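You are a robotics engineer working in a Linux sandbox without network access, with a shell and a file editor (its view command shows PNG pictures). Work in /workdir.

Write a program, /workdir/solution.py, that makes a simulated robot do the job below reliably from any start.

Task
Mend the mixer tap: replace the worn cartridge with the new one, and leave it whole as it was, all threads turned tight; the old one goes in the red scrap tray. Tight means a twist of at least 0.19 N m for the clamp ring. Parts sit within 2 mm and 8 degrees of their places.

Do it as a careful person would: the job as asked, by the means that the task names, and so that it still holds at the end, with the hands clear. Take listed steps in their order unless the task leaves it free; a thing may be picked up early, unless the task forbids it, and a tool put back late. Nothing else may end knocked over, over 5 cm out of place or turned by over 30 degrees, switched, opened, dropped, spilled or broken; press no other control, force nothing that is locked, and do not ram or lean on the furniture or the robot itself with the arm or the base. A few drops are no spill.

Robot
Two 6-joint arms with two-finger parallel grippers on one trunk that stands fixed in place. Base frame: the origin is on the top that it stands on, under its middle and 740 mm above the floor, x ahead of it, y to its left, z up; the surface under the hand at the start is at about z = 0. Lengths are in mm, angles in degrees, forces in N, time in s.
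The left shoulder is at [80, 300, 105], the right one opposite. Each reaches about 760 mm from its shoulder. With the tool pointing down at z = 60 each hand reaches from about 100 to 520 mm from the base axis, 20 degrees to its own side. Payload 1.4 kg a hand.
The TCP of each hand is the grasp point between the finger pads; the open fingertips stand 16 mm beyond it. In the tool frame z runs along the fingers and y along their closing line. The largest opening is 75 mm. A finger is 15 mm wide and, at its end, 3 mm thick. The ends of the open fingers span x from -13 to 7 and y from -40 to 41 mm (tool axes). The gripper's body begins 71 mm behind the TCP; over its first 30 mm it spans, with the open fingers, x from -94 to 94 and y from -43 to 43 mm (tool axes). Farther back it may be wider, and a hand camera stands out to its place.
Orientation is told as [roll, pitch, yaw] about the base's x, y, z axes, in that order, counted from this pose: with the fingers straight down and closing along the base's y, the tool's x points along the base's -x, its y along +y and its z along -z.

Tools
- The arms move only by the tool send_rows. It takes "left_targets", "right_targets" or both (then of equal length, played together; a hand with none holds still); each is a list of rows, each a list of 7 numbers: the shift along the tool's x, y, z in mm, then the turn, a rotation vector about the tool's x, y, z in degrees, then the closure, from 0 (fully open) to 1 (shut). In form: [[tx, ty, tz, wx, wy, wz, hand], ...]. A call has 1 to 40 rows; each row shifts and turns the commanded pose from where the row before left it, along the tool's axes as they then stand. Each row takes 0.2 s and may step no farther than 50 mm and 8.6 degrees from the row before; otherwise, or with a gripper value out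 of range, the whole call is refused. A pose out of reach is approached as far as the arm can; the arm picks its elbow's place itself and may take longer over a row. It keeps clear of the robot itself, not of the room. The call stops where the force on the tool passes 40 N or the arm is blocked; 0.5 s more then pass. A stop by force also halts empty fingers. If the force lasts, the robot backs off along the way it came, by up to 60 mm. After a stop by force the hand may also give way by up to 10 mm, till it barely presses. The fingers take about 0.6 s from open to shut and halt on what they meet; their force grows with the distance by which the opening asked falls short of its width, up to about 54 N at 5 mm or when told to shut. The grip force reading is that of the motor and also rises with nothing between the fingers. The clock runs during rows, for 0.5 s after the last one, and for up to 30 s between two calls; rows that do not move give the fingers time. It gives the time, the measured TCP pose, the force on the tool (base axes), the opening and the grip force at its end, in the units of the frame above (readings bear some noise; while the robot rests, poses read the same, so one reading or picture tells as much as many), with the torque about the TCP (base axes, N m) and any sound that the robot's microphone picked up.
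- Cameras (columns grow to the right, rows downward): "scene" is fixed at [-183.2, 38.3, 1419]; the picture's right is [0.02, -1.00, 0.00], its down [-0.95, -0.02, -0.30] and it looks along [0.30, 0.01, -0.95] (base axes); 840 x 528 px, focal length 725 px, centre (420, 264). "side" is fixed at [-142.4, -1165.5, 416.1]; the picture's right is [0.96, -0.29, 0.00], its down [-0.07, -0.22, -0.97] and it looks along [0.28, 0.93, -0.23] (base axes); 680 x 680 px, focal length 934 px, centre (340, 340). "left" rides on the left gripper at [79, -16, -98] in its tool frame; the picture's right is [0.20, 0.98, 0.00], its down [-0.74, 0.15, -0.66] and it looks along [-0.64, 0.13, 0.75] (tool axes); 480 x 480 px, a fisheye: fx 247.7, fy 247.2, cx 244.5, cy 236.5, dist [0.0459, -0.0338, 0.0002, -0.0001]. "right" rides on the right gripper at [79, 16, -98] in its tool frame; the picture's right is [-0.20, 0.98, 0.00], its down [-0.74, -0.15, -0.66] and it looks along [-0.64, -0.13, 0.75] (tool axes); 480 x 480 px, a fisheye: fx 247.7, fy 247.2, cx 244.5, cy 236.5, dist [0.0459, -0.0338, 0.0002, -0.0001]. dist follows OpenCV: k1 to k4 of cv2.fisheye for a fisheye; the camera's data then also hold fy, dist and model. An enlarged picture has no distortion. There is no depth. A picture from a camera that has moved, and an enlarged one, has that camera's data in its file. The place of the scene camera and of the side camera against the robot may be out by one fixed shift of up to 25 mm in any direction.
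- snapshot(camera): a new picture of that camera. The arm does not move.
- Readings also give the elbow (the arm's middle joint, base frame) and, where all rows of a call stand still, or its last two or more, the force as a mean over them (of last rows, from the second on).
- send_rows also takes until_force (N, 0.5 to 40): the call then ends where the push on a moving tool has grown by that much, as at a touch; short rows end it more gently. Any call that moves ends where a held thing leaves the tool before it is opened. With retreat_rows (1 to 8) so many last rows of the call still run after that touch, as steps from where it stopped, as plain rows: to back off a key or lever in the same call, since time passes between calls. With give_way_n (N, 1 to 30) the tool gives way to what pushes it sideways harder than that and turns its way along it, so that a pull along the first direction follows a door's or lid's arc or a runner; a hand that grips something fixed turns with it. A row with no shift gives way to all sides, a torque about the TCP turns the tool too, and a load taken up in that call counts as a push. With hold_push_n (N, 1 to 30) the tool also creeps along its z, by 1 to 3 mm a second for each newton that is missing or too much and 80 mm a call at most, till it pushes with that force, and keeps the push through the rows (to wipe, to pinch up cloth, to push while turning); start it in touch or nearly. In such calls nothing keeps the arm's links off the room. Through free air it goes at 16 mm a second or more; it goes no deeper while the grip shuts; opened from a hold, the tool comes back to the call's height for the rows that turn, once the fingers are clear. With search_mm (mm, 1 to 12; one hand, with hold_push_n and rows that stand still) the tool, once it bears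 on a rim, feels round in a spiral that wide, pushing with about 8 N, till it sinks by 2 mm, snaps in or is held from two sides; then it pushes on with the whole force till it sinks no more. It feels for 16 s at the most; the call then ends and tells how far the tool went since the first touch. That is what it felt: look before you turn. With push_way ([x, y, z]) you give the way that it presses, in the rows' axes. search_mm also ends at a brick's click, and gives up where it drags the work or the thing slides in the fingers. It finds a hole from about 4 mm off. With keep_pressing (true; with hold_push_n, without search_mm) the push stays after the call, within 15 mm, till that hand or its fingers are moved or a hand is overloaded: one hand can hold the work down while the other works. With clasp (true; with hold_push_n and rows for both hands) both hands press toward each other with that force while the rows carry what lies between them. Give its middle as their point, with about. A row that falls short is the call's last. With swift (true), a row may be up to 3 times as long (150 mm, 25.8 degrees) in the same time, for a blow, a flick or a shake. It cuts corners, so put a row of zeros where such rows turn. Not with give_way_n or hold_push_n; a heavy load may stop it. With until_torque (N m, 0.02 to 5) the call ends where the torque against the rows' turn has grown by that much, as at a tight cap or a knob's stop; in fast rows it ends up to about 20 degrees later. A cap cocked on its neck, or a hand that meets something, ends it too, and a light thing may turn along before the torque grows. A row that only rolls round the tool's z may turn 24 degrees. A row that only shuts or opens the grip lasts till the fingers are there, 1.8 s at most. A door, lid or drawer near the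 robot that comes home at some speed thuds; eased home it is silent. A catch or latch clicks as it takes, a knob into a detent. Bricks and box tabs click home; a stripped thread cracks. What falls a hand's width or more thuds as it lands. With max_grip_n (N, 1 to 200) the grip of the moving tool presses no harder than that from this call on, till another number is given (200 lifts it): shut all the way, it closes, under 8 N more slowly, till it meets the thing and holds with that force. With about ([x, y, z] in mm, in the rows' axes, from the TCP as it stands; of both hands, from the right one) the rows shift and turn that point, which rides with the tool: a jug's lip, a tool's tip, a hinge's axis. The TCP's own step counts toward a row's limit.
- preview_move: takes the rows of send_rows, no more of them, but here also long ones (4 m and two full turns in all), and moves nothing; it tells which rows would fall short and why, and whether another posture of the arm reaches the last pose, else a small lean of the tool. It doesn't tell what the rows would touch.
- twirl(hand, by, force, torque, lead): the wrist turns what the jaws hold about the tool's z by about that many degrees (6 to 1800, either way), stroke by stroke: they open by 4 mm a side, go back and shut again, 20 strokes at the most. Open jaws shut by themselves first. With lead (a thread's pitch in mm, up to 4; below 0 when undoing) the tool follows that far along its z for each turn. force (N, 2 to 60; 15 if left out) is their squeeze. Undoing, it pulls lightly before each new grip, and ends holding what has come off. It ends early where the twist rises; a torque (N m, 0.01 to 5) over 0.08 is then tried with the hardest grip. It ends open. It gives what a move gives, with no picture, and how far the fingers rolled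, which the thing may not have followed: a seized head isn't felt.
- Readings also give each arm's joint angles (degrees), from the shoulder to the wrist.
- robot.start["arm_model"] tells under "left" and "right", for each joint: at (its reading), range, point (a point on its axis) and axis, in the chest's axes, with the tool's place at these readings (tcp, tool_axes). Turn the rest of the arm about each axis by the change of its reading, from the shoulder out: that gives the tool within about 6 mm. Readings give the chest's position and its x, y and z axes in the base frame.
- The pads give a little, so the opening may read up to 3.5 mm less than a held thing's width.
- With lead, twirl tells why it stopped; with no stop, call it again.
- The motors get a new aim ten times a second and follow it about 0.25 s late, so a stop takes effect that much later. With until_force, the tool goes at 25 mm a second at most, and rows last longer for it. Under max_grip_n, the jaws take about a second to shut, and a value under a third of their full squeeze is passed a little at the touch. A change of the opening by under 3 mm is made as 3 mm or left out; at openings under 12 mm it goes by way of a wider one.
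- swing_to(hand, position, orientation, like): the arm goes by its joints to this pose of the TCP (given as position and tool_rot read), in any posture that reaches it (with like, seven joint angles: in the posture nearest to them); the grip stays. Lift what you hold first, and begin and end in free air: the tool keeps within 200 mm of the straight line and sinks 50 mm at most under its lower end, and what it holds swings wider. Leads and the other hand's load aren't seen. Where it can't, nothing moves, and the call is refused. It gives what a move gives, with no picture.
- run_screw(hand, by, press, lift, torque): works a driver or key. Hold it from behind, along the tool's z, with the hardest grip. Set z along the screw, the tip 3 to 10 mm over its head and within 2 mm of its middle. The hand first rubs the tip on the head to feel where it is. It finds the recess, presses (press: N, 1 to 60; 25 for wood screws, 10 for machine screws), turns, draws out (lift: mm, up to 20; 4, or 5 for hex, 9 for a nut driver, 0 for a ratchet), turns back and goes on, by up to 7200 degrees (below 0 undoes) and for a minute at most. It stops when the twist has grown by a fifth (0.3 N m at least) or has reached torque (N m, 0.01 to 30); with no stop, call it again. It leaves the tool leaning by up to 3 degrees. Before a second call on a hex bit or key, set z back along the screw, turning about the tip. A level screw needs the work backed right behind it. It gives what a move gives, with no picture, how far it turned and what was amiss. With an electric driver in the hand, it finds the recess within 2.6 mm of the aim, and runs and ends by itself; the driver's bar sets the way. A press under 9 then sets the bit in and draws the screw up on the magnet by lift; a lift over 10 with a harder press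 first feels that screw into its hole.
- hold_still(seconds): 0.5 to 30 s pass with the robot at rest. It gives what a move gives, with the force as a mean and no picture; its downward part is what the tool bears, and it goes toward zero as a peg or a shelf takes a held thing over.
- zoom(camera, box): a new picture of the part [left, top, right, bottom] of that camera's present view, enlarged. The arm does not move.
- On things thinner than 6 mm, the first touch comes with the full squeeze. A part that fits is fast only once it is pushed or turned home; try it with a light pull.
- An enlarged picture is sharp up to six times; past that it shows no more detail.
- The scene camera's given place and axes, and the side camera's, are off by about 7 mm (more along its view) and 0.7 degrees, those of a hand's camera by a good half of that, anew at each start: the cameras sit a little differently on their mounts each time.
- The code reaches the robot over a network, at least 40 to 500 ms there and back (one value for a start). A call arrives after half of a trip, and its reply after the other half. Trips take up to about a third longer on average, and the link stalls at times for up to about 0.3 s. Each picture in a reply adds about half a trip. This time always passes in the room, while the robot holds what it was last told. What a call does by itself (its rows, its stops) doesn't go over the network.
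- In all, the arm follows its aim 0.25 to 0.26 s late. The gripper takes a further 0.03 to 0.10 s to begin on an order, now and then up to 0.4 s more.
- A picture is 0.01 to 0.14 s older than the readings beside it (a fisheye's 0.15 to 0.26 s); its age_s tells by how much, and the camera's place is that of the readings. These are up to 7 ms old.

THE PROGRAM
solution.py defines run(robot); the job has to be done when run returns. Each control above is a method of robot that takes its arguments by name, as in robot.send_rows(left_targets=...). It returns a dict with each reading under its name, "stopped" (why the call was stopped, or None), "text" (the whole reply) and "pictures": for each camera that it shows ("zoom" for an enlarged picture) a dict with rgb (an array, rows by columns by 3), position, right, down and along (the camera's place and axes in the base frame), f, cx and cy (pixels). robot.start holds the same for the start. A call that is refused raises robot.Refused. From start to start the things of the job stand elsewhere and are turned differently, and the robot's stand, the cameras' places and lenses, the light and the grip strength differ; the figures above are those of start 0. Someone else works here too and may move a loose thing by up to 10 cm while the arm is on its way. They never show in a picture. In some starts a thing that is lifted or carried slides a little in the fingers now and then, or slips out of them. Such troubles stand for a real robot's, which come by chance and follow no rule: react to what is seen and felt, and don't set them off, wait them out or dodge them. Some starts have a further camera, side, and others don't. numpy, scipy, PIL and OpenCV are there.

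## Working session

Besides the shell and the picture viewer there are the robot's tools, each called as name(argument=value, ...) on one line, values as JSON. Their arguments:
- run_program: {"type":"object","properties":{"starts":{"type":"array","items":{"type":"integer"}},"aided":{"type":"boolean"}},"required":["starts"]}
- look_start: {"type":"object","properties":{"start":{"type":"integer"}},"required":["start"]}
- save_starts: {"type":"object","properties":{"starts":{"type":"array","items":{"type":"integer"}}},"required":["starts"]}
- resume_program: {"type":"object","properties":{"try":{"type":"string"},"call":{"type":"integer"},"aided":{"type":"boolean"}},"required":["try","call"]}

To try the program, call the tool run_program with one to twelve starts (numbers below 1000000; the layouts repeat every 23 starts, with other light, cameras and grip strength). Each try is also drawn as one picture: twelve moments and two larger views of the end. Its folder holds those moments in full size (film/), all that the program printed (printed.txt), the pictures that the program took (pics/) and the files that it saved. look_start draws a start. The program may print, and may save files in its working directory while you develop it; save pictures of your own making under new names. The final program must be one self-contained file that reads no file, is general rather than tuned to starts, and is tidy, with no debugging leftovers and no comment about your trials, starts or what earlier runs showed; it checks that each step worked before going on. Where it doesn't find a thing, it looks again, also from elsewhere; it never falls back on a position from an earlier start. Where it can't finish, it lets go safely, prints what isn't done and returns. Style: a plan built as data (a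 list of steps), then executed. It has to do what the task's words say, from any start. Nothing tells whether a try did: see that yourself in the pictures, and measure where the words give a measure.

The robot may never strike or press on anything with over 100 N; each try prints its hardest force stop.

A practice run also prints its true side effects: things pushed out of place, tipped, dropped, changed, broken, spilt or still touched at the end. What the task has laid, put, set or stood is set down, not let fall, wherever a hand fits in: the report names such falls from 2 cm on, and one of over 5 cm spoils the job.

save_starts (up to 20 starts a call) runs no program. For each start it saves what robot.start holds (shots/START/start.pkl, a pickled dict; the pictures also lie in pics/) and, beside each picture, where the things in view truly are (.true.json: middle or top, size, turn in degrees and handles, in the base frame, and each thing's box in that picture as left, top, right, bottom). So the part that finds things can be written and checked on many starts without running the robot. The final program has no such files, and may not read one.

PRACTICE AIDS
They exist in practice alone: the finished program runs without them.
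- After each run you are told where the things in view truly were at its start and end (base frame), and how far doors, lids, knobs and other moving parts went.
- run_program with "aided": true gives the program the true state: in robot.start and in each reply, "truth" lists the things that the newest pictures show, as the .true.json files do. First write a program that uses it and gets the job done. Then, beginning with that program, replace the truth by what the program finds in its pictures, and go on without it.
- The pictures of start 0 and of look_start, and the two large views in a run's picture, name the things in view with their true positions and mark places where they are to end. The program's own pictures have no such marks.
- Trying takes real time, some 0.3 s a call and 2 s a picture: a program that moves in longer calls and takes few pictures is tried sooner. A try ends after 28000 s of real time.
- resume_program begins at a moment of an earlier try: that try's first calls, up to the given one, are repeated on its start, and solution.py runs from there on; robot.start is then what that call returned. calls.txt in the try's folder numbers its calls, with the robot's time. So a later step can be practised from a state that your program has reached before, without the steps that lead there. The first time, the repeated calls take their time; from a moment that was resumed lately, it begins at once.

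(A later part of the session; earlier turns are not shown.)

```bash
cd /workdir && cat src/40_arm.py src/50_bench.py
```

```text
# ---------------------------------------------------------------- one arm

DOWN = np.diag([-1.0, 1.0, -1.0])
HAND = Pose((1.3, 0.9, -3.7))           # the fingers' frame in the TCP's
PINCH = np.array([-4.0, 0.0, 10.0])     # the spot between the pads that holds a part
FULL_OPENING = 75.0
OUT_OF_REACH = "a pose is out of reach"


def attitude(azimuth, tilt):
    """The tool with its closing line level and its fingers tilted from straight down toward the azimuth."""
    return turn(Z * azimuth) @ turn(Y * -tilt) @ DOWN


def pinching(point, R):
    return Pose(point - R @ PINCH, R)


class Kinematics:
    JOINTS = [0, 1, 3, 4, 5, 6]

    def __init__(self, start, side):
        model = start["arm_model"][side]
        chest = Pose(start["chest position"], np.array(start["chest axes"]).T)
        self.rest, self.limits, points, axes = (np.array(model[k])[self.JOINTS] for k in ("at", "range", "point", "axis"))
        self.points, self.axes = chest(points), unit(axes @ chest.R.T)
        self.tool = chest * Pose(model["tcp"], Rotation.from_matrix(np.array(model["tool_axes"]).T).as_matrix()) * HAND
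        self.foot = self.points[0] * (1, 1, 0)

    def chain(self, q):
        """The hand's pose, and each joint's place and axis."""
        link, points, axes = Pose(), [], []
        for point, axis, R in zip(self.points, self.axes, turn(self.axes * (q - self.rest)[:, None])):
            points.append(link(point))
            axes.append(link.R @ axis)
            link = link * Pose(point - R @ point, R)
        return link * self.tool, np.array(points), np.array(axes)

    def solve(self, pose):
        """Joint angles for a pose, and whether they reach it."""
        azimuth = bearing(pose.p - self.foot)
        spin = wrap(bearing(pose.R[:, 1]) - 90 - azimuth)
        q = np.array([azimuth * self.axes[0, 2], 0, 105, 60, 90, spin * np.sign(self.axes[5, 2])])
        for _ in range(25):
            tool, points, axes = self.chain(q)
            miss = tool.twist_to(pose)
            if np.abs(miss).max() < 0.02:
                return q, True
            rate = np.r_[np.cross(axes, tool.p - points).T * np.pi / 180, axes.T]
            step = np.linalg.solve(rate.T @ rate + 1e-3 * np.eye(6), rate.T @ miss)
            q = q + step * min(1.0, 25 / np.abs(step).max())
        return q, False


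class Arm:
    """Moves one hand and takes its pictures, allowing for the errors of its joints and its camera."""
    SHAKE = (4.0, -3.2, 2.5, -1.9, 1.3, -0.8, 0.4, 0.0)
    OFFSET_DOUBT = (0.4, 0.6, 0.8, 3.0, 3.0, 4.0)

    def __init__(self, robot, side):
        self.robot, self.side = robot, side
        self.joints = Kinematics(robot.start, side)
        self.closure = 0.0
        self.offsets, self.drift = np.zeros(6), np.zeros(3)
        self.mount = Pose()
        self.take(robot.start)
        self.home, self.aim, self.aim_known = self.angles, self.angles, False
        self.lens = robot.start["pictures"][side]
        self.camera = self.read.inv * camera_pose(self.lens)

    def take(self, reply):
        self.reply = reply
        R = Rotation.from_euler("xyz", self.reading("tool_rot"), degrees=True).as_matrix()
        self.width = float(self.reading("grip_width"))
        self.note(Pose(self.reading("position"), R @ DOWN) * HAND)

    def note(self, read):
        """Keep the hand's pose as read, the joint angles for it, and where the hand then truly is."""
        self.read, self.angles = read, self.joints.solve(read)[0]
        self.tool = self.pose_at(self.angles)

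    def reading(self, name):
        return np.array(self.reply[f"{self.side}_{name}"], float)

    def azimuth(self, point):
        return bearing(point - self.joints.foot)

    def pose_at(self, angles):
        return self.joints.chain(angles + self.offsets)[0].shifted(self.drift)

    def solve(self, pose):
        """The joint readings at a pose, and by how many degrees they keep from their ends (below 0: out of reach)."""
        q, reached = self.joints.solve(pose.shifted(-self.drift))
        q, limits = q - self.offsets, self.joints.limits
        return q, float(np.minimum(q - limits[:, 0], limits[:, 1] - q).min()) if reached else -90.0

    def angles_for(self, pose):
        return self.solve(pose)[0]

    def margin(self, pose):
        return self.solve(pose)[1]

    def lifted(self, pose, level):
        """The pose raised to a level, and leant outward as far as the wrist needs there."""
        axis = np.cross(heading(self.azimuth(pose.p)), Z)
        poses = (pose.nudged(np.r_[0, 0, level - pose.p[2], axis * lean]) for lean in range(0, 60, 3))
        return next((p for p in poses if self.margin(p) > 2), pose)

    def learn(self, sightings, guess):
        """Find the joints' offsets from (angles, pose in the hand's frame) of one upright thing of known height.

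        Gives the thing's pose and the worst misfit."""
        def drift(x):
            return self.joints.chain(self.home)[0].p - self.joints.chain(self.home + x[:6])[0].p + Z * x[8]

        def thing(x):
            return guess.nudged(np.r_[x[6:8], 0, 0, 0, x[9]])

        def misses(x):
            target = thing(x).shifted(-drift(x))
            seen = np.array([target.twist_to(self.joints.chain(q + x[:6])[0] * pose) for q, pose in sightings])
            return np.r_[np.ravel(seen / (0.5, 0.5, 0.5, 0.2, 0.2, 0.3)), x / (*self.OFFSET_DOUBT, 40, 40, 3, 30)]

        best = least_squares(misses, np.zeros(10), loss="soft_l1")
        self.offsets, self.drift = best.x[:6], drift(best.x)
        self.note(self.read)
        return thing(best.x), float(np.abs(best.fun[:-10]).max())

    # ---- moving

    @property
    def goal(self):
        return self.pose_at(self.aim)

    def rows(self, path):
        poses = [self.joints.chain(q)[0] * HAND.inv for q in (self.aim, *path)]
        rows = []
        for a, b in zip(poses, poses[1:]):
            twist = a.twist_to(b)
            n = int(1 + max(np.linalg.norm(twist[:3]) / 45, np.linalg.norm(twist[3:]) / 8.4))
            for k in range(n):
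                step = a.nudged(twist * k / n).inv * a.nudged(twist * (k + 1) / n)
                rows.append([float(v) for v in (*step.p, *rotvec(step.R), self.closure)])
        return rows

    def play(self, path, **options):
        """Command the joints through these angles; tells why the move ended early, if it did."""
        rows = self.rows(path)
        for first in range(0, len(rows), 40):
            self.take(self.robot.send_rows(**{f"{self.side}_targets": rows[first:first + 40]}, **options))
            stopped = self.reply["stopped"] or ("hand out of reach" in self.reply["text"] and OUT_OF_REACH)
            if stopped:
                self.aim, self.aim_known = self.angles, False
                return stopped
        self.aim = path[-1]
        return None

    def reaches(self, *poses):
        """Whether the arm can take up these poses without meeting the robot itself."""
        tcps = [self.joints.chain(q)[0] * HAND.inv for q in (self.aim, *map(self.angles_for, poses))]
        steps = [a.inv * b for a, b in zip(tcps, tcps[1:])]
        rows = [[float(v) for v in (*step.p, *rotvec(step.R), self.closure)] for step in steps]
        return "fall short" not in self.robot.preview_move(**{f"{self.side}_targets": rows})["text"]

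    def reset_aim(self):
        """Rows count from the commanded pose, which a stop leaves unknown: command an absolute one. Needs free air."""
        tcp = self.read * HAND.inv
        aim, attitude_now = self.angles, Rotation.from_matrix(tcp.R @ DOWN).as_euler("xyz", degrees=True)
        self.take(self.robot.swing_to(hand=self.side, position=tcp.p.tolist(), orientation=attitude_now.tolist(),
                                      like=self.reading("joint angles").tolist()))
        self.aim, self.aim_known = aim, not self.reply["stopped"]

    def shaken(self, pose):
        """A dying shake about a pose, which frees the joints from their friction."""
        way = turn(Z * self.azimuth(pose.p)) @ np.array([1.0, 0.5, 0.6])
        return [self.angles_for(pose.nudged(np.r_[way, 0, 0, 0.15] * a)) for a in self.SHAKE]

    def follow(self, poses, shake=False, **options):
        return self.play([*map(self.angles_for, poses), *(self.shaken(poses[-1]) if shake else [])], **options)

    def line(self, goal, pace=12.0, **options):
        """Go straight to a pose, by so many mm a row."""
        start = self.goal
        twist = start.twist_to(goal)
        n = int(1 + max(np.linalg.norm(twist[:3]) / pace, np.linalg.norm(twist[3:]) / 4))
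        return self.follow([start.nudged(twist * k / n) for k in range(1, n + 1)], **options)

    def swing(self, route):
        """The joint angles of a gentle move through these joint angles."""
        path = [self.aim]
        for b in route:
            a = path[-1]
            n = int(1 + max(np.linalg.norm(self.pose_at(b).p - self.pose_at(a).p) / 22, np.abs(b - a).sum() / 7))
            share = np.linspace(0, 1, n + 1)[1:]
            path += [a + (b - a) * s for s in 0.35 * (1 - np.cos(np.pi * share)) + 0.3 * share]
        return path

    def grip(self, opening):
        self.closure = float(np.clip(1 - opening / FULL_OPENING, 0, 1))
        self.play([self.aim] * 3)

    def balls(self):
        """Balls (x, y, z, radius) that cover the hand and its camera."""
        finger = [(-2, 2, 9, 8), (-13, 5, -10, 17), (-22, 10, -36, 26), (-25, 15, -65, 30)]
        camera = self.camera.p
        return np.array([(x, side * (self.width / 2 + y), z, r) for x, y, z, r in finger for side in (1, -1)]
                        + [(-44, 0, -90, 42), (-82, 0, -80, 28), (-44, 0, -150, 45), (40, camera[1] / 2, -112, 16),
                           (*(camera + (6, 0, -8)), 24)])

    # ---- looking

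    def view_of(self, picture):
        """A picture with its camera put where it is believed to be now."""
        camera = self.tool * self.mount.inv * self.camera
        return View({**picture, "position": camera.p, **dict(zip(CAMERA_AXES, camera.R.T))})

    def fresh_view(self, picture):
        self.note(camera_pose(picture) * self.camera.inv)
        return self.view_of(picture)

    def snapshot(self):
        return self.fresh_view(self.robot.snapshot(camera=self.side)["pictures"][self.side])

    def zoom(self, centre, radius):
        """An enlarged picture of a ball."""
        box = frame(self.view_of(self.lens), centre, radius)
        return self.fresh_view(self.robot.zoom(camera=self.side, box=box)["pictures"]["zoom"])

    def fingers(self):
        return Placed(fingers(self.width), self.tool)


class Overhead:
    """The fixed camera over the table; shift is by how much its given place is out."""

    def __init__(self, robot):
        self.robot, self.shift = robot, np.zeros(3)

    def zoom(self, centre, radius):
        whole = View(self.robot.start["pictures"]["scene"], self.shift)
        if 2 * radius * whole.scale(centre) > 0.8 * whole.size.min():
            return View(self.robot.snapshot(camera="scene")["pictures"]["scene"], self.shift)
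        return View(self.robot.zoom(camera="scene", box=frame(whole, centre, radius))["pictures"]["zoom"], self.shift)


def frame(view, centre, radius):
    """The box in a view around a ball."""
    half = np.clip(radius * view.scale(centre), view.size.min() / 14, view.size.min() / 2 - 1)
    middle = np.clip(view.pixel(centre), half, view.size - half)
    return [int(v) for v in (*(middle - half), *(middle + half))]


# ---------------------------------------------------------------- what is where

class Trouble(Exception):
    """A step has not worked."""


def need(condition, trouble):
    if not condition:
        raise Trouble(trouble)


def balls_at(pose, balls):
    return np.c_[pose(balls[:, :3]), balls[:, 3]]


def room(balls, posts):
    """The gap between each ball (x, y, z, radius) and each upright post (x, y, radius, top)."""
    beside = np.linalg.norm(balls[:, None, :2] - posts[:, :2], axis=-1) - posts[:, 2]
    above = balls[:, None, 2] - posts[:, 3]
    return np.where((beside > 0) & (above > 0), np.hypot(beside, above), np.maximum(beside, above)) - balls[:, None, 3]


def posts_on(pose, *posts):
    return [(*pose((x, y, 0))[:2], r, pose.p[2] + top) for x, y, r, top in posts]


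class Bench:
    """The arms and the things of the job, as last seen."""

    def __init__(self, robot):
        self.robot = robot
        self.arms = {side: Arm(robot, side) for side in ("left", "right")}
        self.arm = self.arms["right"]
        self.overhead = Overhead(robot)
        self.parts = tap_parts()
        self.body = Thing("tap", BODY, 90, 150, all_round(Pose()))
        self.tray = Thing("scrap tray", TRAY, 65, 28, all_round(Pose(), span=180), colour=RED)
        self.board = Thing("board", BOARD, 310, BOARD_TOP, all_round(Pose(), step=2, span=180))

    @property
    def tap(self):
        return self.body.pose

    def at(self, *places):
        return [part for part in self.parts.values() if part.place in places]

    def frame_of(self, place):
        return {"tap": self.tap, "hand": self.arm.tool}.get(place, Pose())

    def world(self, thing):
        return self.frame_of(thing.place) * thing.pose

    def put(self, thing, place, pose):
        thing.place, thing.pose = place, self.frame_of(place).inv * pose

    def lose(self, thing, trouble):
        self.put(thing, "lost", self.world(thing))
        raise Trouble(trouble)

    def tap_shapes(self, apart=None):
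        return BODY + [Placed(part.shapes, part.pose) for part in self.at("tap") if part is not apart]

    def shapes_of(self, thing):
        return self.tap_shapes() if thing is self.body else thing.shapes

    def tap_top(self):
        return max([100.0] + [part.pose.p[2] + part.height for part in self.at("tap")])

    def floor(self, point, thing):
        """The height of what a thing rests on at a point."""
        if thing is self.body or thing is self.board:
            return BOARD_TOP if thing is self.body else 0.0
        for under, half, top in ((self.tray, (55, 45), 4), (self.body, (62, 75), 24.3), (self.board, (150, 280), BOARD_TOP)):
            if under is not thing and under.place == "table" and (np.abs(under.pose.inv(point)[:2]) < half).all():
                return under.pose.p[2] + top
        return 0.0

    def posts(self, *apart):
        """Upright posts that cover what stands on the table, apart from some things."""
        posts = [(0, 0, 60, 900), (*self.arm.joints.foot[:2], 45, 200)]
        for other in self.arms.values():
            if other is not self.arm:
                foot = other.joints.foot
                posts += [(*(foot + (other.tool.p - foot) * k)[:2], 90, 400) for k in (0, 0.4, 0.8, 1.1)]
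        spout = 156 if self.parts["lever"].place == "tap" else 80
        fixtures = {
            self.body: [(0, 0, 27, self.tap_top()), (35, 0, 14, spout), (60, 0, 14, spout), (85, 0, 14, 80),
                        (108, 0, 14, 80), *[(x, y, 36, 25) for x in (-36, 0, 36) for y in (-49, 0, 49)]],
            self.board: [(95, 170, 10, 24), (-95, -170, 10, 24)],
            self.tray: [(x, y, 34, 28) for x in (-31, 0, 31) for y in (-21, 21)]}
        for thing, cover in fixtures.items():
            if thing.place == "table" and thing not in apart:
                posts += posts_on(thing.pose, *cover)
        for part in self.at("table"):
            if part not in apart and part.pose.lean < 10:
                blade = [(x, 0, 9, part.height + 8) for x in np.arange(20, part.blade, 15)]
                posts += posts_on(part.pose, (0, 0, part.radius, part.height), *blade)
            elif part not in apart:
                posts += [(x, y, r, z + r) for x, y, z, r in balls_at(part.pose, part.balls())]
        return np.array(posts)

    def load(self):
        """Balls that cover the hand and what it holds, in the hand's frame."""
        return np.concatenate([self.arm.balls()] + [balls_at(part.pose, part.balls()) for part in self.at("hand")])

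    # ---- moving about

    def travel(self, goal):
        """Go to a pose, as low as the things in between allow."""
        arm, load = self.arm, self.load()
        posts = np.r_[self.posts(), [(0, 0, 2000, BOARD_TOP)]]
        need(arm.margin(goal) > 0, "a pose is out of reach")

        def path_at(level):
            up, down = ([arm.lifted(pose, z) for z in np.arange(level, pose.p[2], -60)] for pose in (arm.goal, goal))
            return arm.swing([arm.angles_for(pose) for pose in (*up[::-1], *down, goal)])

        def spare(path):
            fine = [a + (b - a) * k / 2 for a, b in zip(path, path[1:]) for k in (1, 2)]
            return min((room(balls_at(arm.pose_at(q), load), posts) - wanted).min() for q in fine)

        for _ in range(3):
            if not arm.aim_known:
                arm.reset_aim()
            wanted = np.minimum(*(room(balls_at(pose, load), posts) - 3 for pose in (arm.goal, goal))).clip(max=18)
            rated = []
            for level in range(0, 280, 30):
                path = path_at(level)
                rated.append((spare(path), path))
                if rated[-1][0] >= 0:
                    break
            path = max(rated, key=lambda pair: pair[0])[1]
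            say("travel", goal.p, len(path), "level", level, "spare %.0f" % max(r[0] for r in rated))  # DEV
            stopped = arm.play(path + arm.shaken(goal))
            if stopped != OUT_OF_REACH:
                break
        need(not stopped, stopped)

    def go(self, goal, **options):
        stopped = self.arm.line(goal, **options)
        need(not stopped, stopped)

    def stow(self, azimuth=85):
        """Raise the arm and turn it outward, out of the overhead camera's way."""
        arm = self.arm
        azimuth *= np.sign(arm.joints.foot[1])
        if abs(arm.azimuth(arm.tool.p) - azimuth) > 5:
            for way in (arm.azimuth(arm.tool.p), azimuth):
                self.travel(Pose(arm.joints.foot + heading(way) * 300 + Z * 310, attitude(way, 50)))
```

```bash
cd /workdir && cat src/55_look.py dev/aided.py dev/b.sh; ls dev
```

```text
# ---------------------------------------------------------------- finding things

SEEN = 0.55     # share of a model's edges that must show where it is expected
FOUND = 0.62    # and where it is searched for
TILES = [np.array([x, y, 0.0]) for x in (170, 410) for y in range(-600, 601, 240)]


def shows_colour(view, pose, thing):
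    """Whether a good part of a thing is strongly of its colour."""
    if thing.colour is None:
        return True
    spread = np.random.default_rng(0).uniform(-0.7, 0.7, (400, 3)) * (thing.radius, thing.radius, thing.height / 2)
    rgb = view.colours(view.pixel(pose(spread + Z * thing.height / 2)))
    return np.mean(rgb[:, thing.colour] > 1.5 * rgb[:, 2 - thing.colour].clip(min=rgb[:, 1] * (thing.colour == RED)) + 10) > 0.1


def slot_turn(view, pose):
    """By how much the slot in a cartridge's red foot is turned from the x of its pose: 0 or 90."""
    face = 90 * round(bearing(pose.inv(view.eye)) / 90)

    def red(angles):
        rgb = view.colours(view.pixel(pose([heading(face + a) * 14.3 + Z * z for a in angles for z in (1.6, 2.4, 3.2)])))
        return float(np.mean(rgb[:, 0] - rgb[:, 1]))

    beside = max(red((-30, -26, -22)), red((22, 26, 30)))
    say("slot", face, red((-5, 0, 5)), beside)  # DEV
    return (face if red((-5, 0, 5)) < 0.6 * beside else face + 90) % 180


class Lookout(Bench):
    def screens(self, apart=None):
        """What the hand puts between its camera and the table."""
        return [self.arm.fingers()] + [Placed(part.shapes, self.world(part)) for part in self.at("hand") if part is not apart]

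    def tap_screen(self, apart=None):
        return [Placed(self.tap_shapes(apart), self.tap)] if self.body.place == "table" and apart is not self.body else []

    # ---- searching

    def hunt(self, camera, thing, centre, reach, rests, sway=0.0):
        """Search a square of the table for a thing; notes its pose and tells whether it is there."""
        shapes, by_hand = self.shapes_of(thing), camera is self.arm
        view = camera.snapshot() if by_hand else camera.zoom(centre, reach + thing.radius)
        screens = self.tap_screen(thing) + (self.screens() if by_hand else [])
        count = int(np.ceil(reach / np.linalg.norm(centre - view.eye) / min(0.06, 9 / thing.radius)))
        steps = ((np.arange(count) + 0.5) * 2 / count - 1) * reach
        cells = [np.array([centre[0] + x, centre[1] + y, 0]) for x in steps for y in steps]
        cells = [cell + Z * self.floor(cell, thing) for cell in cells if 0 < cell[0] < 620 and abs(cell[1]) < 800]
        slack = np.clip(0.05 * max(thing.radius, thing.height / 2), 1.2, 4.5)
        tried = []
        for merit, pose in sweep(view, shapes, [rest.shifted(c) for c in cells for rest in rests], reach / count, slack, screens):
            if merit < 0.4 or len(tried) > 3:
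                break
            if self.taken(thing, pose) or any((np.abs(pose.twist_to(p)) < 3 * slack + 6).all() for p in tried):
                continue
            tried.append(pose)
            middle = pose(Z * thing.height / 2)
            close = view if by_hand and thing.radius > 50 else camera.zoom(middle, 1.5 * max(thing.radius, thing.height / 2))
            ray = unit(middle - close.eye)
            cov = doubt(pose, 1.5 * slack, (0.7, 0.7, 4), sway=sway, pivot=close.eye)
            cov[:3, :3] += np.outer(ray, ray) * 15 ** 2
            fit = fit_pose([close], shapes, pose, cov, screens, tries=3)
            log_fit("hunt %s merit %.2f" % (thing.name, merit), [close], fit, pose, fit.pose)  # DEV
            if fit.share > FOUND and shows_colour(close, fit.pose, thing):
                self.put(thing, "table", fit.pose if by_hand else self.grounded(thing, fit.pose, ray))
                return True
        return False

    def taken(self, thing, pose):
        """Whether a pose lies where another part is known to be."""
        others = [self.world(part)(Z * part.height / 2) for part in self.at("tap", "table") if part is not thing and self.tap]
        return isinstance(thing, Part) and any(np.linalg.norm((pose(Z * thing.height / 2) - p)[:2]) < 25 for p in others)

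    def grounded(self, thing, pose, ray):
        """A pose seen from afar, slid along the line of sight until it rests on what lies under it."""
        rest = max(thing.rests, key=lambda r: np.trace(r.R.T @ pose.R))
        drop = self.floor(pose(Z * thing.height / 2), thing) + rest.p[2] - pose.p[2]
        return Pose(pose.p + ray * drop / ray[2], turn(Z * rotvec(pose.R @ rest.R.T)[2]) @ rest.R)

    def lookouts(self, thing):
        """Cameras and squares in which to search for a thing; moves the arms so that each can be seen."""
        start = thing.pose.p if thing.pose else self.tap.p if self.tap else np.mean(TILES, axis=0)
        tiles = sorted((t for t in TILES if np.linalg.norm(t - self.arm.joints.foot) < 620), key=lambda t: np.linalg.norm(t - start))
        wide = thing is self.body or thing is self.tray
        squares = [(start, 450)] if wide else [(start, 130)] + [(tile, 125) for tile in tiles if isinstance(thing, Part)]
        yield self.overhead, *squares[0]
        for azimuth in (85, 40):
            self.stow(azimuth)
            for square in squares:
                yield self.overhead, *square
        for tile in [start, *tiles]:
            way = self.arm.azimuth(tile)
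            out = np.clip(np.linalg.norm((tile - self.arm.joints.foot)[:2]) - 70, 230, 400)
            self.travel(self.arm.lifted(Pose(self.arm.joints.foot + heading(way) * out, attitude(way, 10)), 220))
            yield self.arm, tile, 125

    def locate(self, thing):
        """Search for a thing whose place is not known."""
        if thing.place == "lost":
            found = any(self.hunt(camera, thing, centre, reach, thing.rests) for camera, centre, reach in self.lookouts(thing))
            need(found, f"the {thing.name} is nowhere to be seen")
            say("located", thing.name, thing.pose.p, thing.pose.yaw, thing.pose.lean)  # DEV

    # ---- looking closely

    def sight(self, shapes, expected, cov, screens, focus, radius):
        """Find shapes in a wide picture, then exactly in an enlarged one."""
        wide = self.arm.snapshot()
        rough = fit_pose([wide], shapes, expected, cov, screens)
        views = [wide, self.arm.zoom(rough.pose(Z * focus), radius)]
        return views, fit_pose(views, shapes, expected, cov, screens, near=rough)

    def see_tap(self, apart=None, focus=None, radius=45, shift=3.0, sway=0.3):
        """Look at the tap, leaving one of its parts out of the fit; gives the pictures."""
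        screens = self.screens() + ([Placed(apart.shapes, self.world(apart))] if apart else [])
        cov = doubt(self.tap, shift, spin=shift, sway=sway, pivot=self.arm.tool.p)
        views, fit = self.sight(self.tap_shapes(apart), self.tap, cov, screens, focus or self.tap_top() - 25, radius)
        log_fit("tap", views, fit, self.tap * raised(110), fit.pose * raised(110))  # DEV
        if fit.share < SEEN:
            self.lose(self.body, "the tap is not where it was")
        self.body.pose = fit.pose
        return views

    def see_on_tap(self, part):
        views = self.see_tap(part, focus=part.pose.p[2] + part.height / 2)
        pose = self.world(part)
        cov = doubt(pose, (0.7, 0.7, 3), 1.5, spin=3)
        fit = fit_pose(views, part.shapes, pose, cov, self.screens() + self.tap_screen(part))
        log_fit(part.name + " on tap", views, fit, pose, fit.pose)  # DEV
        if fit.share < SEEN:
            self.lose(part, f"the {part.name} does not show on the tap")
        self.put(part, "tap", fit.pose)

    def see_on_table(self, thing):
        pose, screens = thing.pose, self.screens() + self.tap_screen()
        cov = doubt(pose, (5, 5, 3), (0.5, 0.5, 4))
        radius = max(42, 1.2 * thing.radius, 55 * (thing.shapes is LEVER))
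        views, fit = self.sight(thing.shapes, pose, cov, screens, thing.height / 2, radius)
        if thing.shapes is CARTRIDGE:
            turned = [fit.pose * raised(0, spin) for spin in range(-36, 46, 12)]
            fit = max((refine_pose(views, CARTRIDGE, p, p, doubt(p, 1, 0.5, spin=8), screens) for p in turned),
                      key=lambda f: f.share + f.shares[1] / 2)
        log_fit(thing.name + " on table", views, fit, pose, fit.pose)  # DEV
        if fit.share < SEEN:
            self.lose(thing, f"the {thing.name} is not where it was")
        thing.pose = fit.pose * raised(0, slot_turn(views[1], fit.pose) if thing is self.parts["new"] else 0)

    def grips(self, part):
        return abs(self.arm.width - part.width + 1) < 3.5

    def see_in_hand(self, part, views=None):
        views = views or [self.arm.zoom(self.world(part)((part.blade / 4, 0, part.height / 2)), 48)]
        if not self.grips(part):
            self.lose(part, f"the {part.name} is not between the fingers")
        pivot = self.world(part) * raised(part.pinch)
        for size in (1, 2.5):
            cov = doubt(pivot, (2.5 * size, 0.7, 2.5 * size), (0.7, 4 * size, 0.7), spin=2 * size * (part.blade > 0), axes=self.arm.tool.R)
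            fit = fit_pose(views, [Placed(part.shapes, raised(-part.pinch))], pivot, cov, self.screens(part), tries=3)
            if fit.share > 0.7:
                break
        log_fit(part.name + " in hand", views, fit, pivot, fit.pose)  # DEV
        need(fit.share > SEEN, f"the {part.name} does not show in the hand")
        self.put(part, "hand", fit.pose * raised(-part.pinch))



def run(robot):
    job,first=(load_state(robot,*RESUME),int(str(RESUME[1]).split('_')[0])) if RESUME else (Job(Counted(robot)),0)
    for k,(what,step,name) in enumerate(PLAN):
        if k<first: continue
        save_state(job,k); say('==',k,what,'call',job.robot.n,'real %.0f cpu %.0f'%(time.time()-T0,time.process_time()))
        for attempt in range(3):
            try:
                if attempt or (k==first and RESUME and '_' in str(RESUME[1])): job.recover()
                step(job,*([job.parts[name]] if name else [])); break
            except Trouble as e:
                print('TROUBLE',k,str(e)[:80]); say('TROUBLE',k,e,'state %d_%d call'%(k,attempt),job.robot.n); show(job.arm,'trouble'); save_state(job,'%d_%d'%(k,attempt))
        else: return
    say('done',job.robot.n,'real %.0f cpu %.0f'%(time.time()-T0,time.process_time())); print('done')
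# usage: b.sh runner.py ["('run',k)"]
cd /workdir; { cat src/*.py dev/hooks.py; echo "RESUME=${2:-None}"; [ -n "$1" ] && cat "$1"; } > solution.py; python3 -m py_compile solution.py
aided.py
b.sh
base.py
e1.py
e10.py
e11.py
e12.py
e13.py
e2.py
e3.py
e4.py
e5.py
e6.py
e7.py
e8.py
e9.py
geofit.py
hooks.py
kin.py
sheet.py
t1.py
t10.py
t11.py
t12.py
t13.py
t14.py
t15.py
t16.py
t17.py
t2.py
t3.py
t4.py
t5.py
t6.py
t7.py
t8.py
t9.py
util.py
x.sh
xbase.py
```

```bash
cd /workdir && sed -n 171,230p runs/020_start0/log.txt | cut -c1-230
```

```text
== 8 put the new cartridge in call 208 real 720 cpu 36
grip new cartridge ease 12.4 tilt 20 off -47
travel [ 138.4 -199.9   96. ] 30 level 0 spare 3
  #70 new cartridge on table 0.90 n 846 moved [  1.8   4.8  -1.4  -0.1  -0.4 -34.1]
slot -180 77.73762512207031 73.62175750732422
grip new cartridge ease 5.9 tilt 20 off -81
travel [ 140.8 -190.9   94.6] 10 level 0 spare 3
  #71 new cartridge on table 0.89 n 851 moved [-0.4  0.3  0.6  0.1  0.  -6. ]
slot -90 91.63214111328125 97.11576843261719
  #72 new cartridge on table 0.92 n 877 moved [ 0.1 -0.2  0.2  0.1  0.1  0.8]
slot -90 94.37457275390625 99.60643005371094
at grip [-0.2  0.5 -0.4  0.1 -0.2 -0.2]
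gripped | t 481.7 [ 141.1 -190.6   62.7] F [ 0.1  0.3 -0.1] T [0.01, -0.04, -0.03] w 8.1 53.9 
lifted | t 484.2 [ 139.9 -192.3   87.1] F [ 1.   0.8 -1.7] T [0.03, -0.04, 0.01] w 8.1 53.6 
      TRUE 223 new cartridge [ 140. -199.   54.  144.    0.]
  #73 new cartridge in hand 0.92 n 582 moved [-0.6  0.1 -0.2  0.1 -0.1  0. ]
travel [ 374.1 -114.5  183.8] 50 level 0 spare 1
      TRUE 226 new cartridge [ 372. -108.  151.  -99.    1.]
  #74 tap 0.88 n 937 moved [-0.8 -0.7 -0.7  0.2 -0.1 -0.1]
  #75 new cartridge in hand 0.93 n 834 moved [ 0.   0.  -0.  -0.1 -0.3  0. ]
align 106 [-0.6  0.3 -6.6  0.8  0.2 -0. ]
      TRUE 229 new cartridge [ 370. -109.  141.  -99.    1.]
  #76 tap 0.87 n 892 moved [ 0.   0.   0.5  0.  -0.  -0. ]
  #77 new cartridge in hand 0.93 n 844 moved [-0.  -0.1  0.1  0.  -0.   0. ]
align 106 [ 1.4  1.4  3.7  0.9 -0.7  0. ]
  #78 tap 0.88 n 891 moved [-0.1  0.4 -0.1 -0.  -0.   0.1]
  #79 new cartridge in hand 0.92 n 835 moved [ 0.   0.  -0.1  0.   0.  -0. ]
align 106 [ 1.2  1.3  3.8  0.8 -0.6  0.1]
  #80 tap 0.88 n 906 moved [ 0.2 -0.2 -0.7 -0.   0.  -0. ]
  #81 new cartridge in hand 0.93 n 837 moved [ 0.  0. -0. -0.  0.  0.]
align 106 [ 0.9  1.3  0.9  0.6 -0.2 -0.1]
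  #82 tap 0.87 n 909 moved [-0.2 -0.1  0.5  0.1 -0.  -0. ]
  #83 new cartridge in hand 0.93 n 832 moved [-0.  -0.   0.1  0.  -0.  -0. ]
align 106 [ 1.   0.4  1.8  0.4 -0.2 -0.1]
push [ -0.4   5.8 165.8] | t 520.3 [ 373.8 -115.   173.6] F [1.7 0.5 0.9] T [-0.03, 0.01, -0.02] w 8.1 54.1 
push [ -0.2   5.8 161.8] | t 521.7 [ 373.7 -114.9  169.7] F [2.7 1.4 3.3] T [-0.03, 0.03, -0.03] w 8.1 54.0 
push [ -0.3   6.3 160.5] | t 523.2 [ 373.7 -115.4  168.4] F [-0.1  0.2  3.3] T [-0.03, 0.05, -0.03] w 8.1 53.6 
push [  0.2   6.7 159. ] | t 524.7 [ 373.1 -115.7  166.8] F [-0.8 -0.6  4.1] T [-0.08, 0.02, 0.0] w 8.1 53.8 
push [  0.7   6.5 156.4] | t 526.2 [ 372.6 -115.4  164.3] F [ 0.9 -0.3  6.1] T [-0.07, 0.04, 0.03] w 8.1 53.4 
push [  0.7   6.3 150.7] | t 527.7 [ 372.7 -115.2  158.5] F [0.6 0.5 6.1] T [-0.09, 0.11, 0.0] w 8.1 54.0 
push [  0.7   6.4 145.6] | t 529.2 [ 372.7 -115.4  153.4] F [-0.1  0.4  5.9] T [-0.04, 0.09, -0.02] w 8.1 53.8 
push [  0.5   6.1 141.3] | t 530.6 [ 372.9 -115.1  149.1] F [0.6 0.1 5.9] T [-0.03, 0.07, 0.0] w 8.1 54.3 
push [  1.3   6.3 140.1] | t 532.1 [ 372.1 -115.2  147.9] F [2.4 1.1 8.7] T [-0.18, 0.19, 0.03] w 8.1 53.9 
push [  1.3   6.6 139.6] | t 533.5 [ 372.1 -115.4  147.5] F [ 0.3  0.  12. ] T [-0.23, 0.22, 0.0] w 8.1 53.8 
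push [  1.4   7.3 139. ] | t 535.0 [ 371.9 -116.1  146.9] F [-0.7 -0.1 12.2] T [-0.24, 0.26, 0.01] w 8.1 53.7 
push [  1.9   7.5 138.8] | t 536.4 [ 371.3 -116.2  146.7] F [-0.4 -1.  14.4] T [-0.27, 0.34, -0.02] w 8.1 53.9 
push [  2.4   7.4 138.4] | t 537.9 [ 370.8 -116.   146.3] F [-0.5 -2.  17. ] T [-0.31, 0.37, 0.0] w 8.1 53.9 
push [  2.9   7.6 137.9] | t 539.4 [ 370.3 -116.2  145.8] F [-1.8 -2.8 17.9] T [-0.32, 0.36, -0.01] w 8.1 54.5 
push [  3.    7.6 137.5] | t 540.9 [ 370.2 -116.2  145.4] F [-2.6 -2.1 20.3] T [-0.36, 0.44, 0.01] w 8.1 54.0 
push [  3.4   7.4 137.1] | t 542.2 [ 369.8 -115.9  144.9] F [-3.4 -2.5 22.6] T [-0.41, 0.56, 0.01] w 8.1 53.9 
push [  3.4   7.2 136.8] | t 543.5 [ 369.9 -115.7  144.7] F [-3.8 -4.1 22.7] T [-0.39, 0.51, 0.0] w 8.1 54.2 
push [  4.2   7.  136.1] | t 544.8 [ 369.1 -115.4  144. ] F [-3.8 -4.2 23. ] T [-0.35, 0.54, -0.02] w 8.1 54.1 
      TRUE 261 new cartridge [ 371. -108.  117.  -99.    5.]
  #84 tap 0.86 n 763 moved [-0.9  2.3 -1.  -0.1 -0.1  0.3]
  #85 new cartridge on tap 0.91 n 567 moved [ 0.8  0.4  1.   2.  -4.  -0.6]
seated [-0.7 -0.5 79. ] 4.4887742544551035 179.34631287776244
TROUBLE 8 the new cartridge does not sit in its place state 8_0 call 263
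trouble | t 552.2 [ 368.3 -116.   175.9] F [-3.  -1.8 -2.4] T [0.01, -0.02, 0.02] w 29.1 0.0 
grip new cartridge ease 12.6 tilt 20 off -41
travel [ 362.7 -107.4  181.3] 20 level 0 spare 2
```

```bash
cd /workdir && sed -n 230,330p runs/020_start0/log.txt | cut -c1-200 | grep -v "^  #"; cat dev/hooks.py
```

```text
travel [ 362.7 -107.4  181.3] 20 level 0 spare 2
at grip [ 0.3 -0.6  1.2  0.3 -0.4  0. ]
gripped | t 576.5 [ 364.1 -107.3  148.6] F [-0.6 -0.8 -0.5] T [0.04, 0.05, 0.02] w 8.1 53.9 
lifted | t 579.8 [ 363.2 -108.5  192.6] F [-2.  -1.4 -2.3] T [0.04, -0.03, -0.01] w 8.1 53.8 
      TRUE 278 new cartridge [ 369. -109.  161. -101.    5.]
travel [ 368.5 -106.3  182.4] 4 level 0 spare 3
      TRUE 280 new cartridge [ 372. -107.  149.  -99.    0.]
align 106 [ 0.3 -0.  -5.2  0.2  0.  -0. ]
      TRUE 283 new cartridge [ 371. -107.  141.  -99.    1.]
align 106 [ 1.6  0.3  2.4  0.5 -0.5 -0.2]
align 106 [ 0.1  0.1  2.1  0.3 -0.3 -0.1]
push [  7.1  -0.5 162. ] | t 595.0 [ 369.  -107.1  170. ] F [1.8 1.1 0.7] T [-0.04, 0.0, -0.02] w 8.1 54.4 
push [  7.5  -0.2 161.2] | t 596.5 [ 368.6 -107.3  169.3] F [1.2 1.5 0.6] T [-0.03, 0.02, -0.01] w 8.1 54.0 
push [  7.4  -0.3 159.8] | t 597.9 [ 368.7 -107.1  167.8] F [1.2 0.6 5.5] T [-0.11, 0.04, -0.04] w 8.1 54.3 
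push [  8.3  -0.2 158.3] | t 599.4 [ 367.8 -107.2  166.3] F [0.4 0.5 4.1] T [-0.04, 0.05, -0.01] w 8.1 53.7 
push [  8.2  -0.  154.5] | t 600.9 [ 367.8 -107.3  162.5] F [0.3 1.  6.4] T [-0.09, 0.04, -0.04] w 8.1 54.1 
push [  8.5  -0.  149.9] | t 602.4 [ 367.6 -107.3  158. ] F [-0.8  0.5  6.7] T [-0.06, 0.09, -0.03] w 8.1 54.3 
push [  8.4   0.1 145.4] | t 603.9 [ 367.6 -107.4  153.4] F [-0.3  1.5  4.9] T [-0.06, 0.09, -0.01] w 8.1 54.2 
push [  8.2  -0.3 139.6] | t 605.3 [ 367.9 -107.1  147.6] F [-0.1  1.2  5.5] T [-0.05, 0.04, -0.02] w 8.1 53.9 
push [  8.9   0.  139.2] | t 606.8 [ 367.2 -107.3  147.2] F [0.  0.9 9.2] T [-0.17, 0.21, -0.01] w 8.1 53.9 
push [  9.4   0.5 138.9] | t 608.2 [ 366.6 -107.7  146.9] F [-1.2  0.8 10.7] T [-0.17, 0.25, -0.02] w 8.1 54.3 
push [  9.6   0.9 138.5] | t 609.7 [ 366.3 -108.   146.5] F [-1.   0.3 13.3] T [-0.26, 0.31, -0.05] w 8.1 54.0 
push [ 10.    1.2 137.8] | t 611.2 [ 365.8 -108.2  145.9] F [-2.6 -0.2 14.7] T [-0.3, 0.33, -0.01] w 8.1 54.2 
push [ 10.4   1.6 137.5] | t 612.6 [ 365.5 -108.6  145.5] F [-2.5  0.  17.5] T [-0.31, 0.36, -0.03] w 8.1 53.5 
push [ 11.1   1.  137.1] | t 614.1 [ 364.8 -107.9  145.1] F [-3.4 -1.8 19.2] T [-0.36, 0.4, -0.02] w 8.1 53.3 
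push [ 10.8   2.  136.8] | t 615.3 [ 364.9 -109.   144.8] F [-4.7 -1.4 19.6] T [-0.37, 0.4, -0.01] w 8.1 54.4 
push [ 11.3   2.1 136.5] | t 616.6 [ 364.5 -109.   144.5] F [-3.8 -1.9 21.3] T [-0.42, 0.49, -0.01] w 8.1 54.4 
push [ 11.8   1.7 136.3] | t 617.9 [ 364.  -108.5  144.3] F [-4.2 -2.  21.9] T [-0.41, 0.44, -0.01] w 8.1 53.9 
push [ 12.3   1.5 135.7] | t 619.1 [ 363.6 -108.2  143.7] F [-5.  -2.7 22.5] T [-0.41, 0.48, 0.01] w 8.1 54.3 
push [ 12.4   1.5 134.5] | t 620.4 [ 363.4 -108.2  142.6] F [-4.8 -3.  23.4] T [-0.48, 0.56, 0.03] w 8.1 54.0 
      TRUE 309 new cartridge [ 371. -108.  117.  -98.    5.]
seated [-0.5 -0.7 79.5] 5.262723567217767 177.93158453627782
TROUBLE 8 the new cartridge does not sit in its place state 8_1 call 311
trouble | t 627.7 [ 361.2 -110.3  174.5] F [-2.2 -1.7 -2.5] T [0.01, -0.06, -0.01] w 29.1 0.1 
grip new cartridge ease 12.6 tilt 20 off -42
travel [ 364.6 -108.5  182.2] 2 level 0 spare 3
at grip [-0.4 -0.5  1.9  0.2 -0.2  0. ]
gripped | t 648.5 [ 365.7 -109.2  148.2] F [-0.2  0.6  0.6] T [0.02, 0.01, 0.02] w 8.1 54.2 
lifted | t 651.8 [ 364.5 -110.1  193.2] F [-1.2 -0.4 -0.9] T [0.01, 0.0, 0.0] w 8.1 54.8 
      TRUE 326 new cartridge [ 370. -109.  162. -100.    5.]
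travel [ 369.1 -106.9  181.9] 3 level 0 spare 3
      TRUE 328 new cartridge [ 373. -108.  148.  -99.    1.]
align 106 [ 0.1  0.9 -4.4  0.1 -0.4  0.5]
      TRUE 331 new cartridge [ 372. -108.  142.  -99.    1.]
align 106 [ 0.6  1.3  2.1  0.3 -0.6  0.4]
align 106 [-0.1  1.1  1.   0.2 -0.2 -0.1]
align 106 [-0.1  1.   0.5  0.1 -0.1 -0. ]
align 106 [-0.   0.9 -0.6 -0.1  0.2 -0.1]
push [  7.7  -0.8 166.2] | t 677.6 [ 368.1 -104.6  174.6] F [ 0.5 -0.2  1.2] T [-0.02, 0.04, 0.0] w 8.1 54.0 
push [  7.7  -0.7 160.3] | t 679.1 [ 368.1 -104.6  168.7] F [1.8 0.6 2.1] T [-0.06, 0.06, -0.01] w 8.1 54.0 
push [  8.3  -0.5 159.6] | t 680.5 [ 367.5 -104.7  168. ] F [1.8 0.7 4.6] T [-0.03, 0.08, 0.06] w 8.1 54.2 
push [  8.2   0.3 157.5] | t 682.0 [ 367.5 -105.5  165.9] F [1.3 0.6 6. ] T [-0.04, 0.09, -0.03] w 8.1 54.5 
push [  8.4   1.2 155.4] | t 683.5 [ 367.2 -106.4  163.8] F [0.5 0.3 6.3] T [-0.02, 0.05, -0.04] w 8.1 53.7 
push [  8.5   0.9 150.5] | t 685.0 [ 367.  -106.   158.9] F [-0.2  0.4  5.8] T [-0.1, 0.1, -0.01] w 8.1 53.9 
push [  8.5   0.5 145.4] | t 686.5 [ 367.1 -105.6  153.8] F [-0.1  0.1  6.3] T [-0.08, 0.1, 0.02] w 8.1 53.9 
push [  8.5   0.4 140.7] | t 687.9 [ 367.1 -105.6  149.1] F [0.3 0.5 6. ] T [-0.06, 0.04, 0.0] w 8.1 53.7 
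push [  8.7   0.9 138.5] | t 689.3 [ 366.8 -106.1  146.9] F [0.3 0.5 7.5] T [-0.19, 0.22, 0.0] w 8.1 53.3 
push [  9.    1.5 138.1] | t 690.8 [ 366.4 -106.6  146.5] F [-0.2  0.6 10.5] T [-0.22, 0.26, 0.01] w 8.1 53.9 
push [  9.8   1.5 137.5] | t 692.3 [ 365.7 -106.5  145.9] F [-0.9  0.  12.8] T [-0.24, 0.25, -0.03] w 8.1 53.5 
push [ 10.1   1.7 137.1] | t 693.8 [ 365.3 -106.7  145.5] F [-3.1 -1.1 13.8] T [-0.26, 0.34, -0.05] w 8.1 53.7 
push [ 10.3   2.4 136.8] | t 695.2 [ 365.  -107.3  145.2] F [-2.8 -1.5 16. ] T [-0.25, 0.37, -0.05] w 8.1 53.7 
push [ 10.6   2.7 136.4] | t 696.6 [ 364.7 -107.5  144.8] F [-3.4 -1.5 17.7] T [-0.33, 0.44, -0.02] w 8.1 54.5 
push [ 11.1   2.2 136. ] | t 698.1 [ 364.3 -107.   144.4] F [-4.1 -2.1 20.2] T [-0.4, 0.47, 0.0] w 8.1 54.2 
push [ 11.1   2.6 135.7] | t 699.4 [ 364.2 -107.4  144.1] F [-4.5 -1.9 20.4] T [-0.41, 0.45, -0.01] w 8.1 54.1 
push [ 11.4   2.6 135.4] | t 700.6 [ 363.9 -107.3  143.8] F [-3.5 -3.1 22.1] T [-0.38, 0.5, -0.03] w 8.1 54.3 
push [ 11.7   2.5 134.3] | t 701.9 [ 363.6 -107.2  142.7] F [-5.  -2.4 23.3] T [-0.49, 0.5, -0.03] w 8.1 53.2 
      TRUE 363 new cartridge [ 372. -108.  117.  -98.    5.]
seated [-0.7 -0.6 79.4] 5.158270272733698 179.16575733172309
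TROUBLE 8 the new cartridge does not sit in its place state 8_2 call 365
trouble | t 709.3 [ 361.4 -109.6  176.3] F [-1.9 -1.8 -2.6] T [0.01, -0.04, -0.01] w 29.1 0.1 
import pickle, time, copy, traceback
OUT=open('log.txt','w'); FITS=open('fits.pkl','wb'); NFIT=[0]; T0=time.time()
np.set_printoptions(precision=1,suppress=True,linewidth=200)
def say(*a): print(*a,file=OUT,flush=True)
def truth(r): return {t['name']:t for t in r['truth']}
def show(a,tag=''):
    r=a.reply; say(tag,'| t',r['clock'],a.tool.p,'F',a.reading('wrist_force'),'T',r[a.side+'_wrist_torque'],'w',a.width,a.reading('grasp_force'),(r['stopped'] or '')[:260], *[l for l in r['text'].split('\n') if not l.startswith(('left_','right_','chest','clock','stopped')) and 'allow a turn' not in l])
def log_fit(tag,views,fit,before,after):
    NFIT[0]+=1; say('  #%d'%NFIT[0],tag,'%.2f'%fit.share,'n',fit.points,'moved',before.twist_to(after))
    o=fit.outlines[-1]; im=o.view.rgb[:,:,::-1].copy()
    if len(o.at):
        for u,d in zip(o.at,o.offsets(3)): cv2.circle(im,tuple(int(x) for x in np.round(u*8)),8,(0,255,0) if abs(d)<max(1,.22*o.scale) else (0,0,255),-1,cv2.LINE_AA,3)
    cv2.putText(im,'%s %.2f'%(tag,fit.share),(4,im.shape[0]-8),0,.6,(255,0,255),2)
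    cv2.imwrite('fit%03d.jpg'%NFIT[0],im,[1,80])

class Counted:
    def __init__(s,robot,start=None): s._r=robot; s.n=0; s.start=start or robot.start; s.Refused=robot.Refused; s.seen={}
    def __getattr__(s,k):
        f=getattr(s._r,k)
        def g(**kw):
            r=f(**kw); s.n+=k!='preview_move'
            if k in('snapshot','zoom'):
                for t in r.get('truth',()):
                    if 'centre' in t and t['name'] in ('mixer tap body','new cartridge','worn cartridge','dome cover','tap lever','clamp ring','red scrap tray'):
                        v=np.r_[t['centre'],t['yaw'],t.get('tilt',0)]
                        if t['name'] not in s.seen or np.abs(v-s.seen[t['name']])[[0,1,2,4]].max()>3 : s.seen[t['name']]=v; say('      TRUE',s.n,t['name'],v)
            elif r.get('stopped') or 'heard' in r['text']: say('      call',s.n,k,r.get('stopped'),[l for l in r['text'].split('\n') if 'heard' in l])
            return r
        return g
def things(job): return dict(job.parts,body=job.body,tray=job.tray,board=job.board)
def save_state(job,k):
    P=lambda p: None if p is None else (p.p,p.R)
    d=dict(n=job.robot.n,k=k,side=job.arm.side,shift=job.overhead.shift,things={n:(p.place,P(p.pose)) for n,p in things(job).items()},
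      arms={s:(a.offsets,a.drift,a.aim,a.aim_known,P(a.mount),a.closure,{k:v for k,v in a.reply.items() if k not in('pictures','truth')}) for s,a in job.arms.items()},extra={k:v for k,v in job.__dict__.items() if isinstance(v,(int,float,np.ndarray))})
    pickle.dump(d,open('state%s.pkl'%k,'wb'))
    if k==0: pickle.dump(job.robot.start,open('start.pkl','wb'))
def load_state(robot,path,k):
    d=pickle.load(open(f'/workdir/runs/{path}/state{k}.pkl','rb')); st=pickle.load(open(f'/workdir/runs/{path}/start.pkl','rb')); pickle.dump(st,open('start.pkl','wb'))
    job=Job(Counted(robot,st)); job.robot.n=d['n']; P=lambda p: None if p is None else Pose(*p)
    job.arm=job.arms[d['side']]; job.overhead.shift=d['shift']; job.__dict__.update(d['extra'])
    for n,(pl,p) in d['things'].items(): t=things(job)[n]; t.place=pl; t.pose=P(p)
    for s,(o,dr,aim,kn,m,c,r) in d['arms'].items(): a=job.arms[s]; a.offsets,a.drift,a.aim,a.aim_known,a.mount,a.closure=o,dr,aim,kn,P(m),c; a.take(r)
    return job
```

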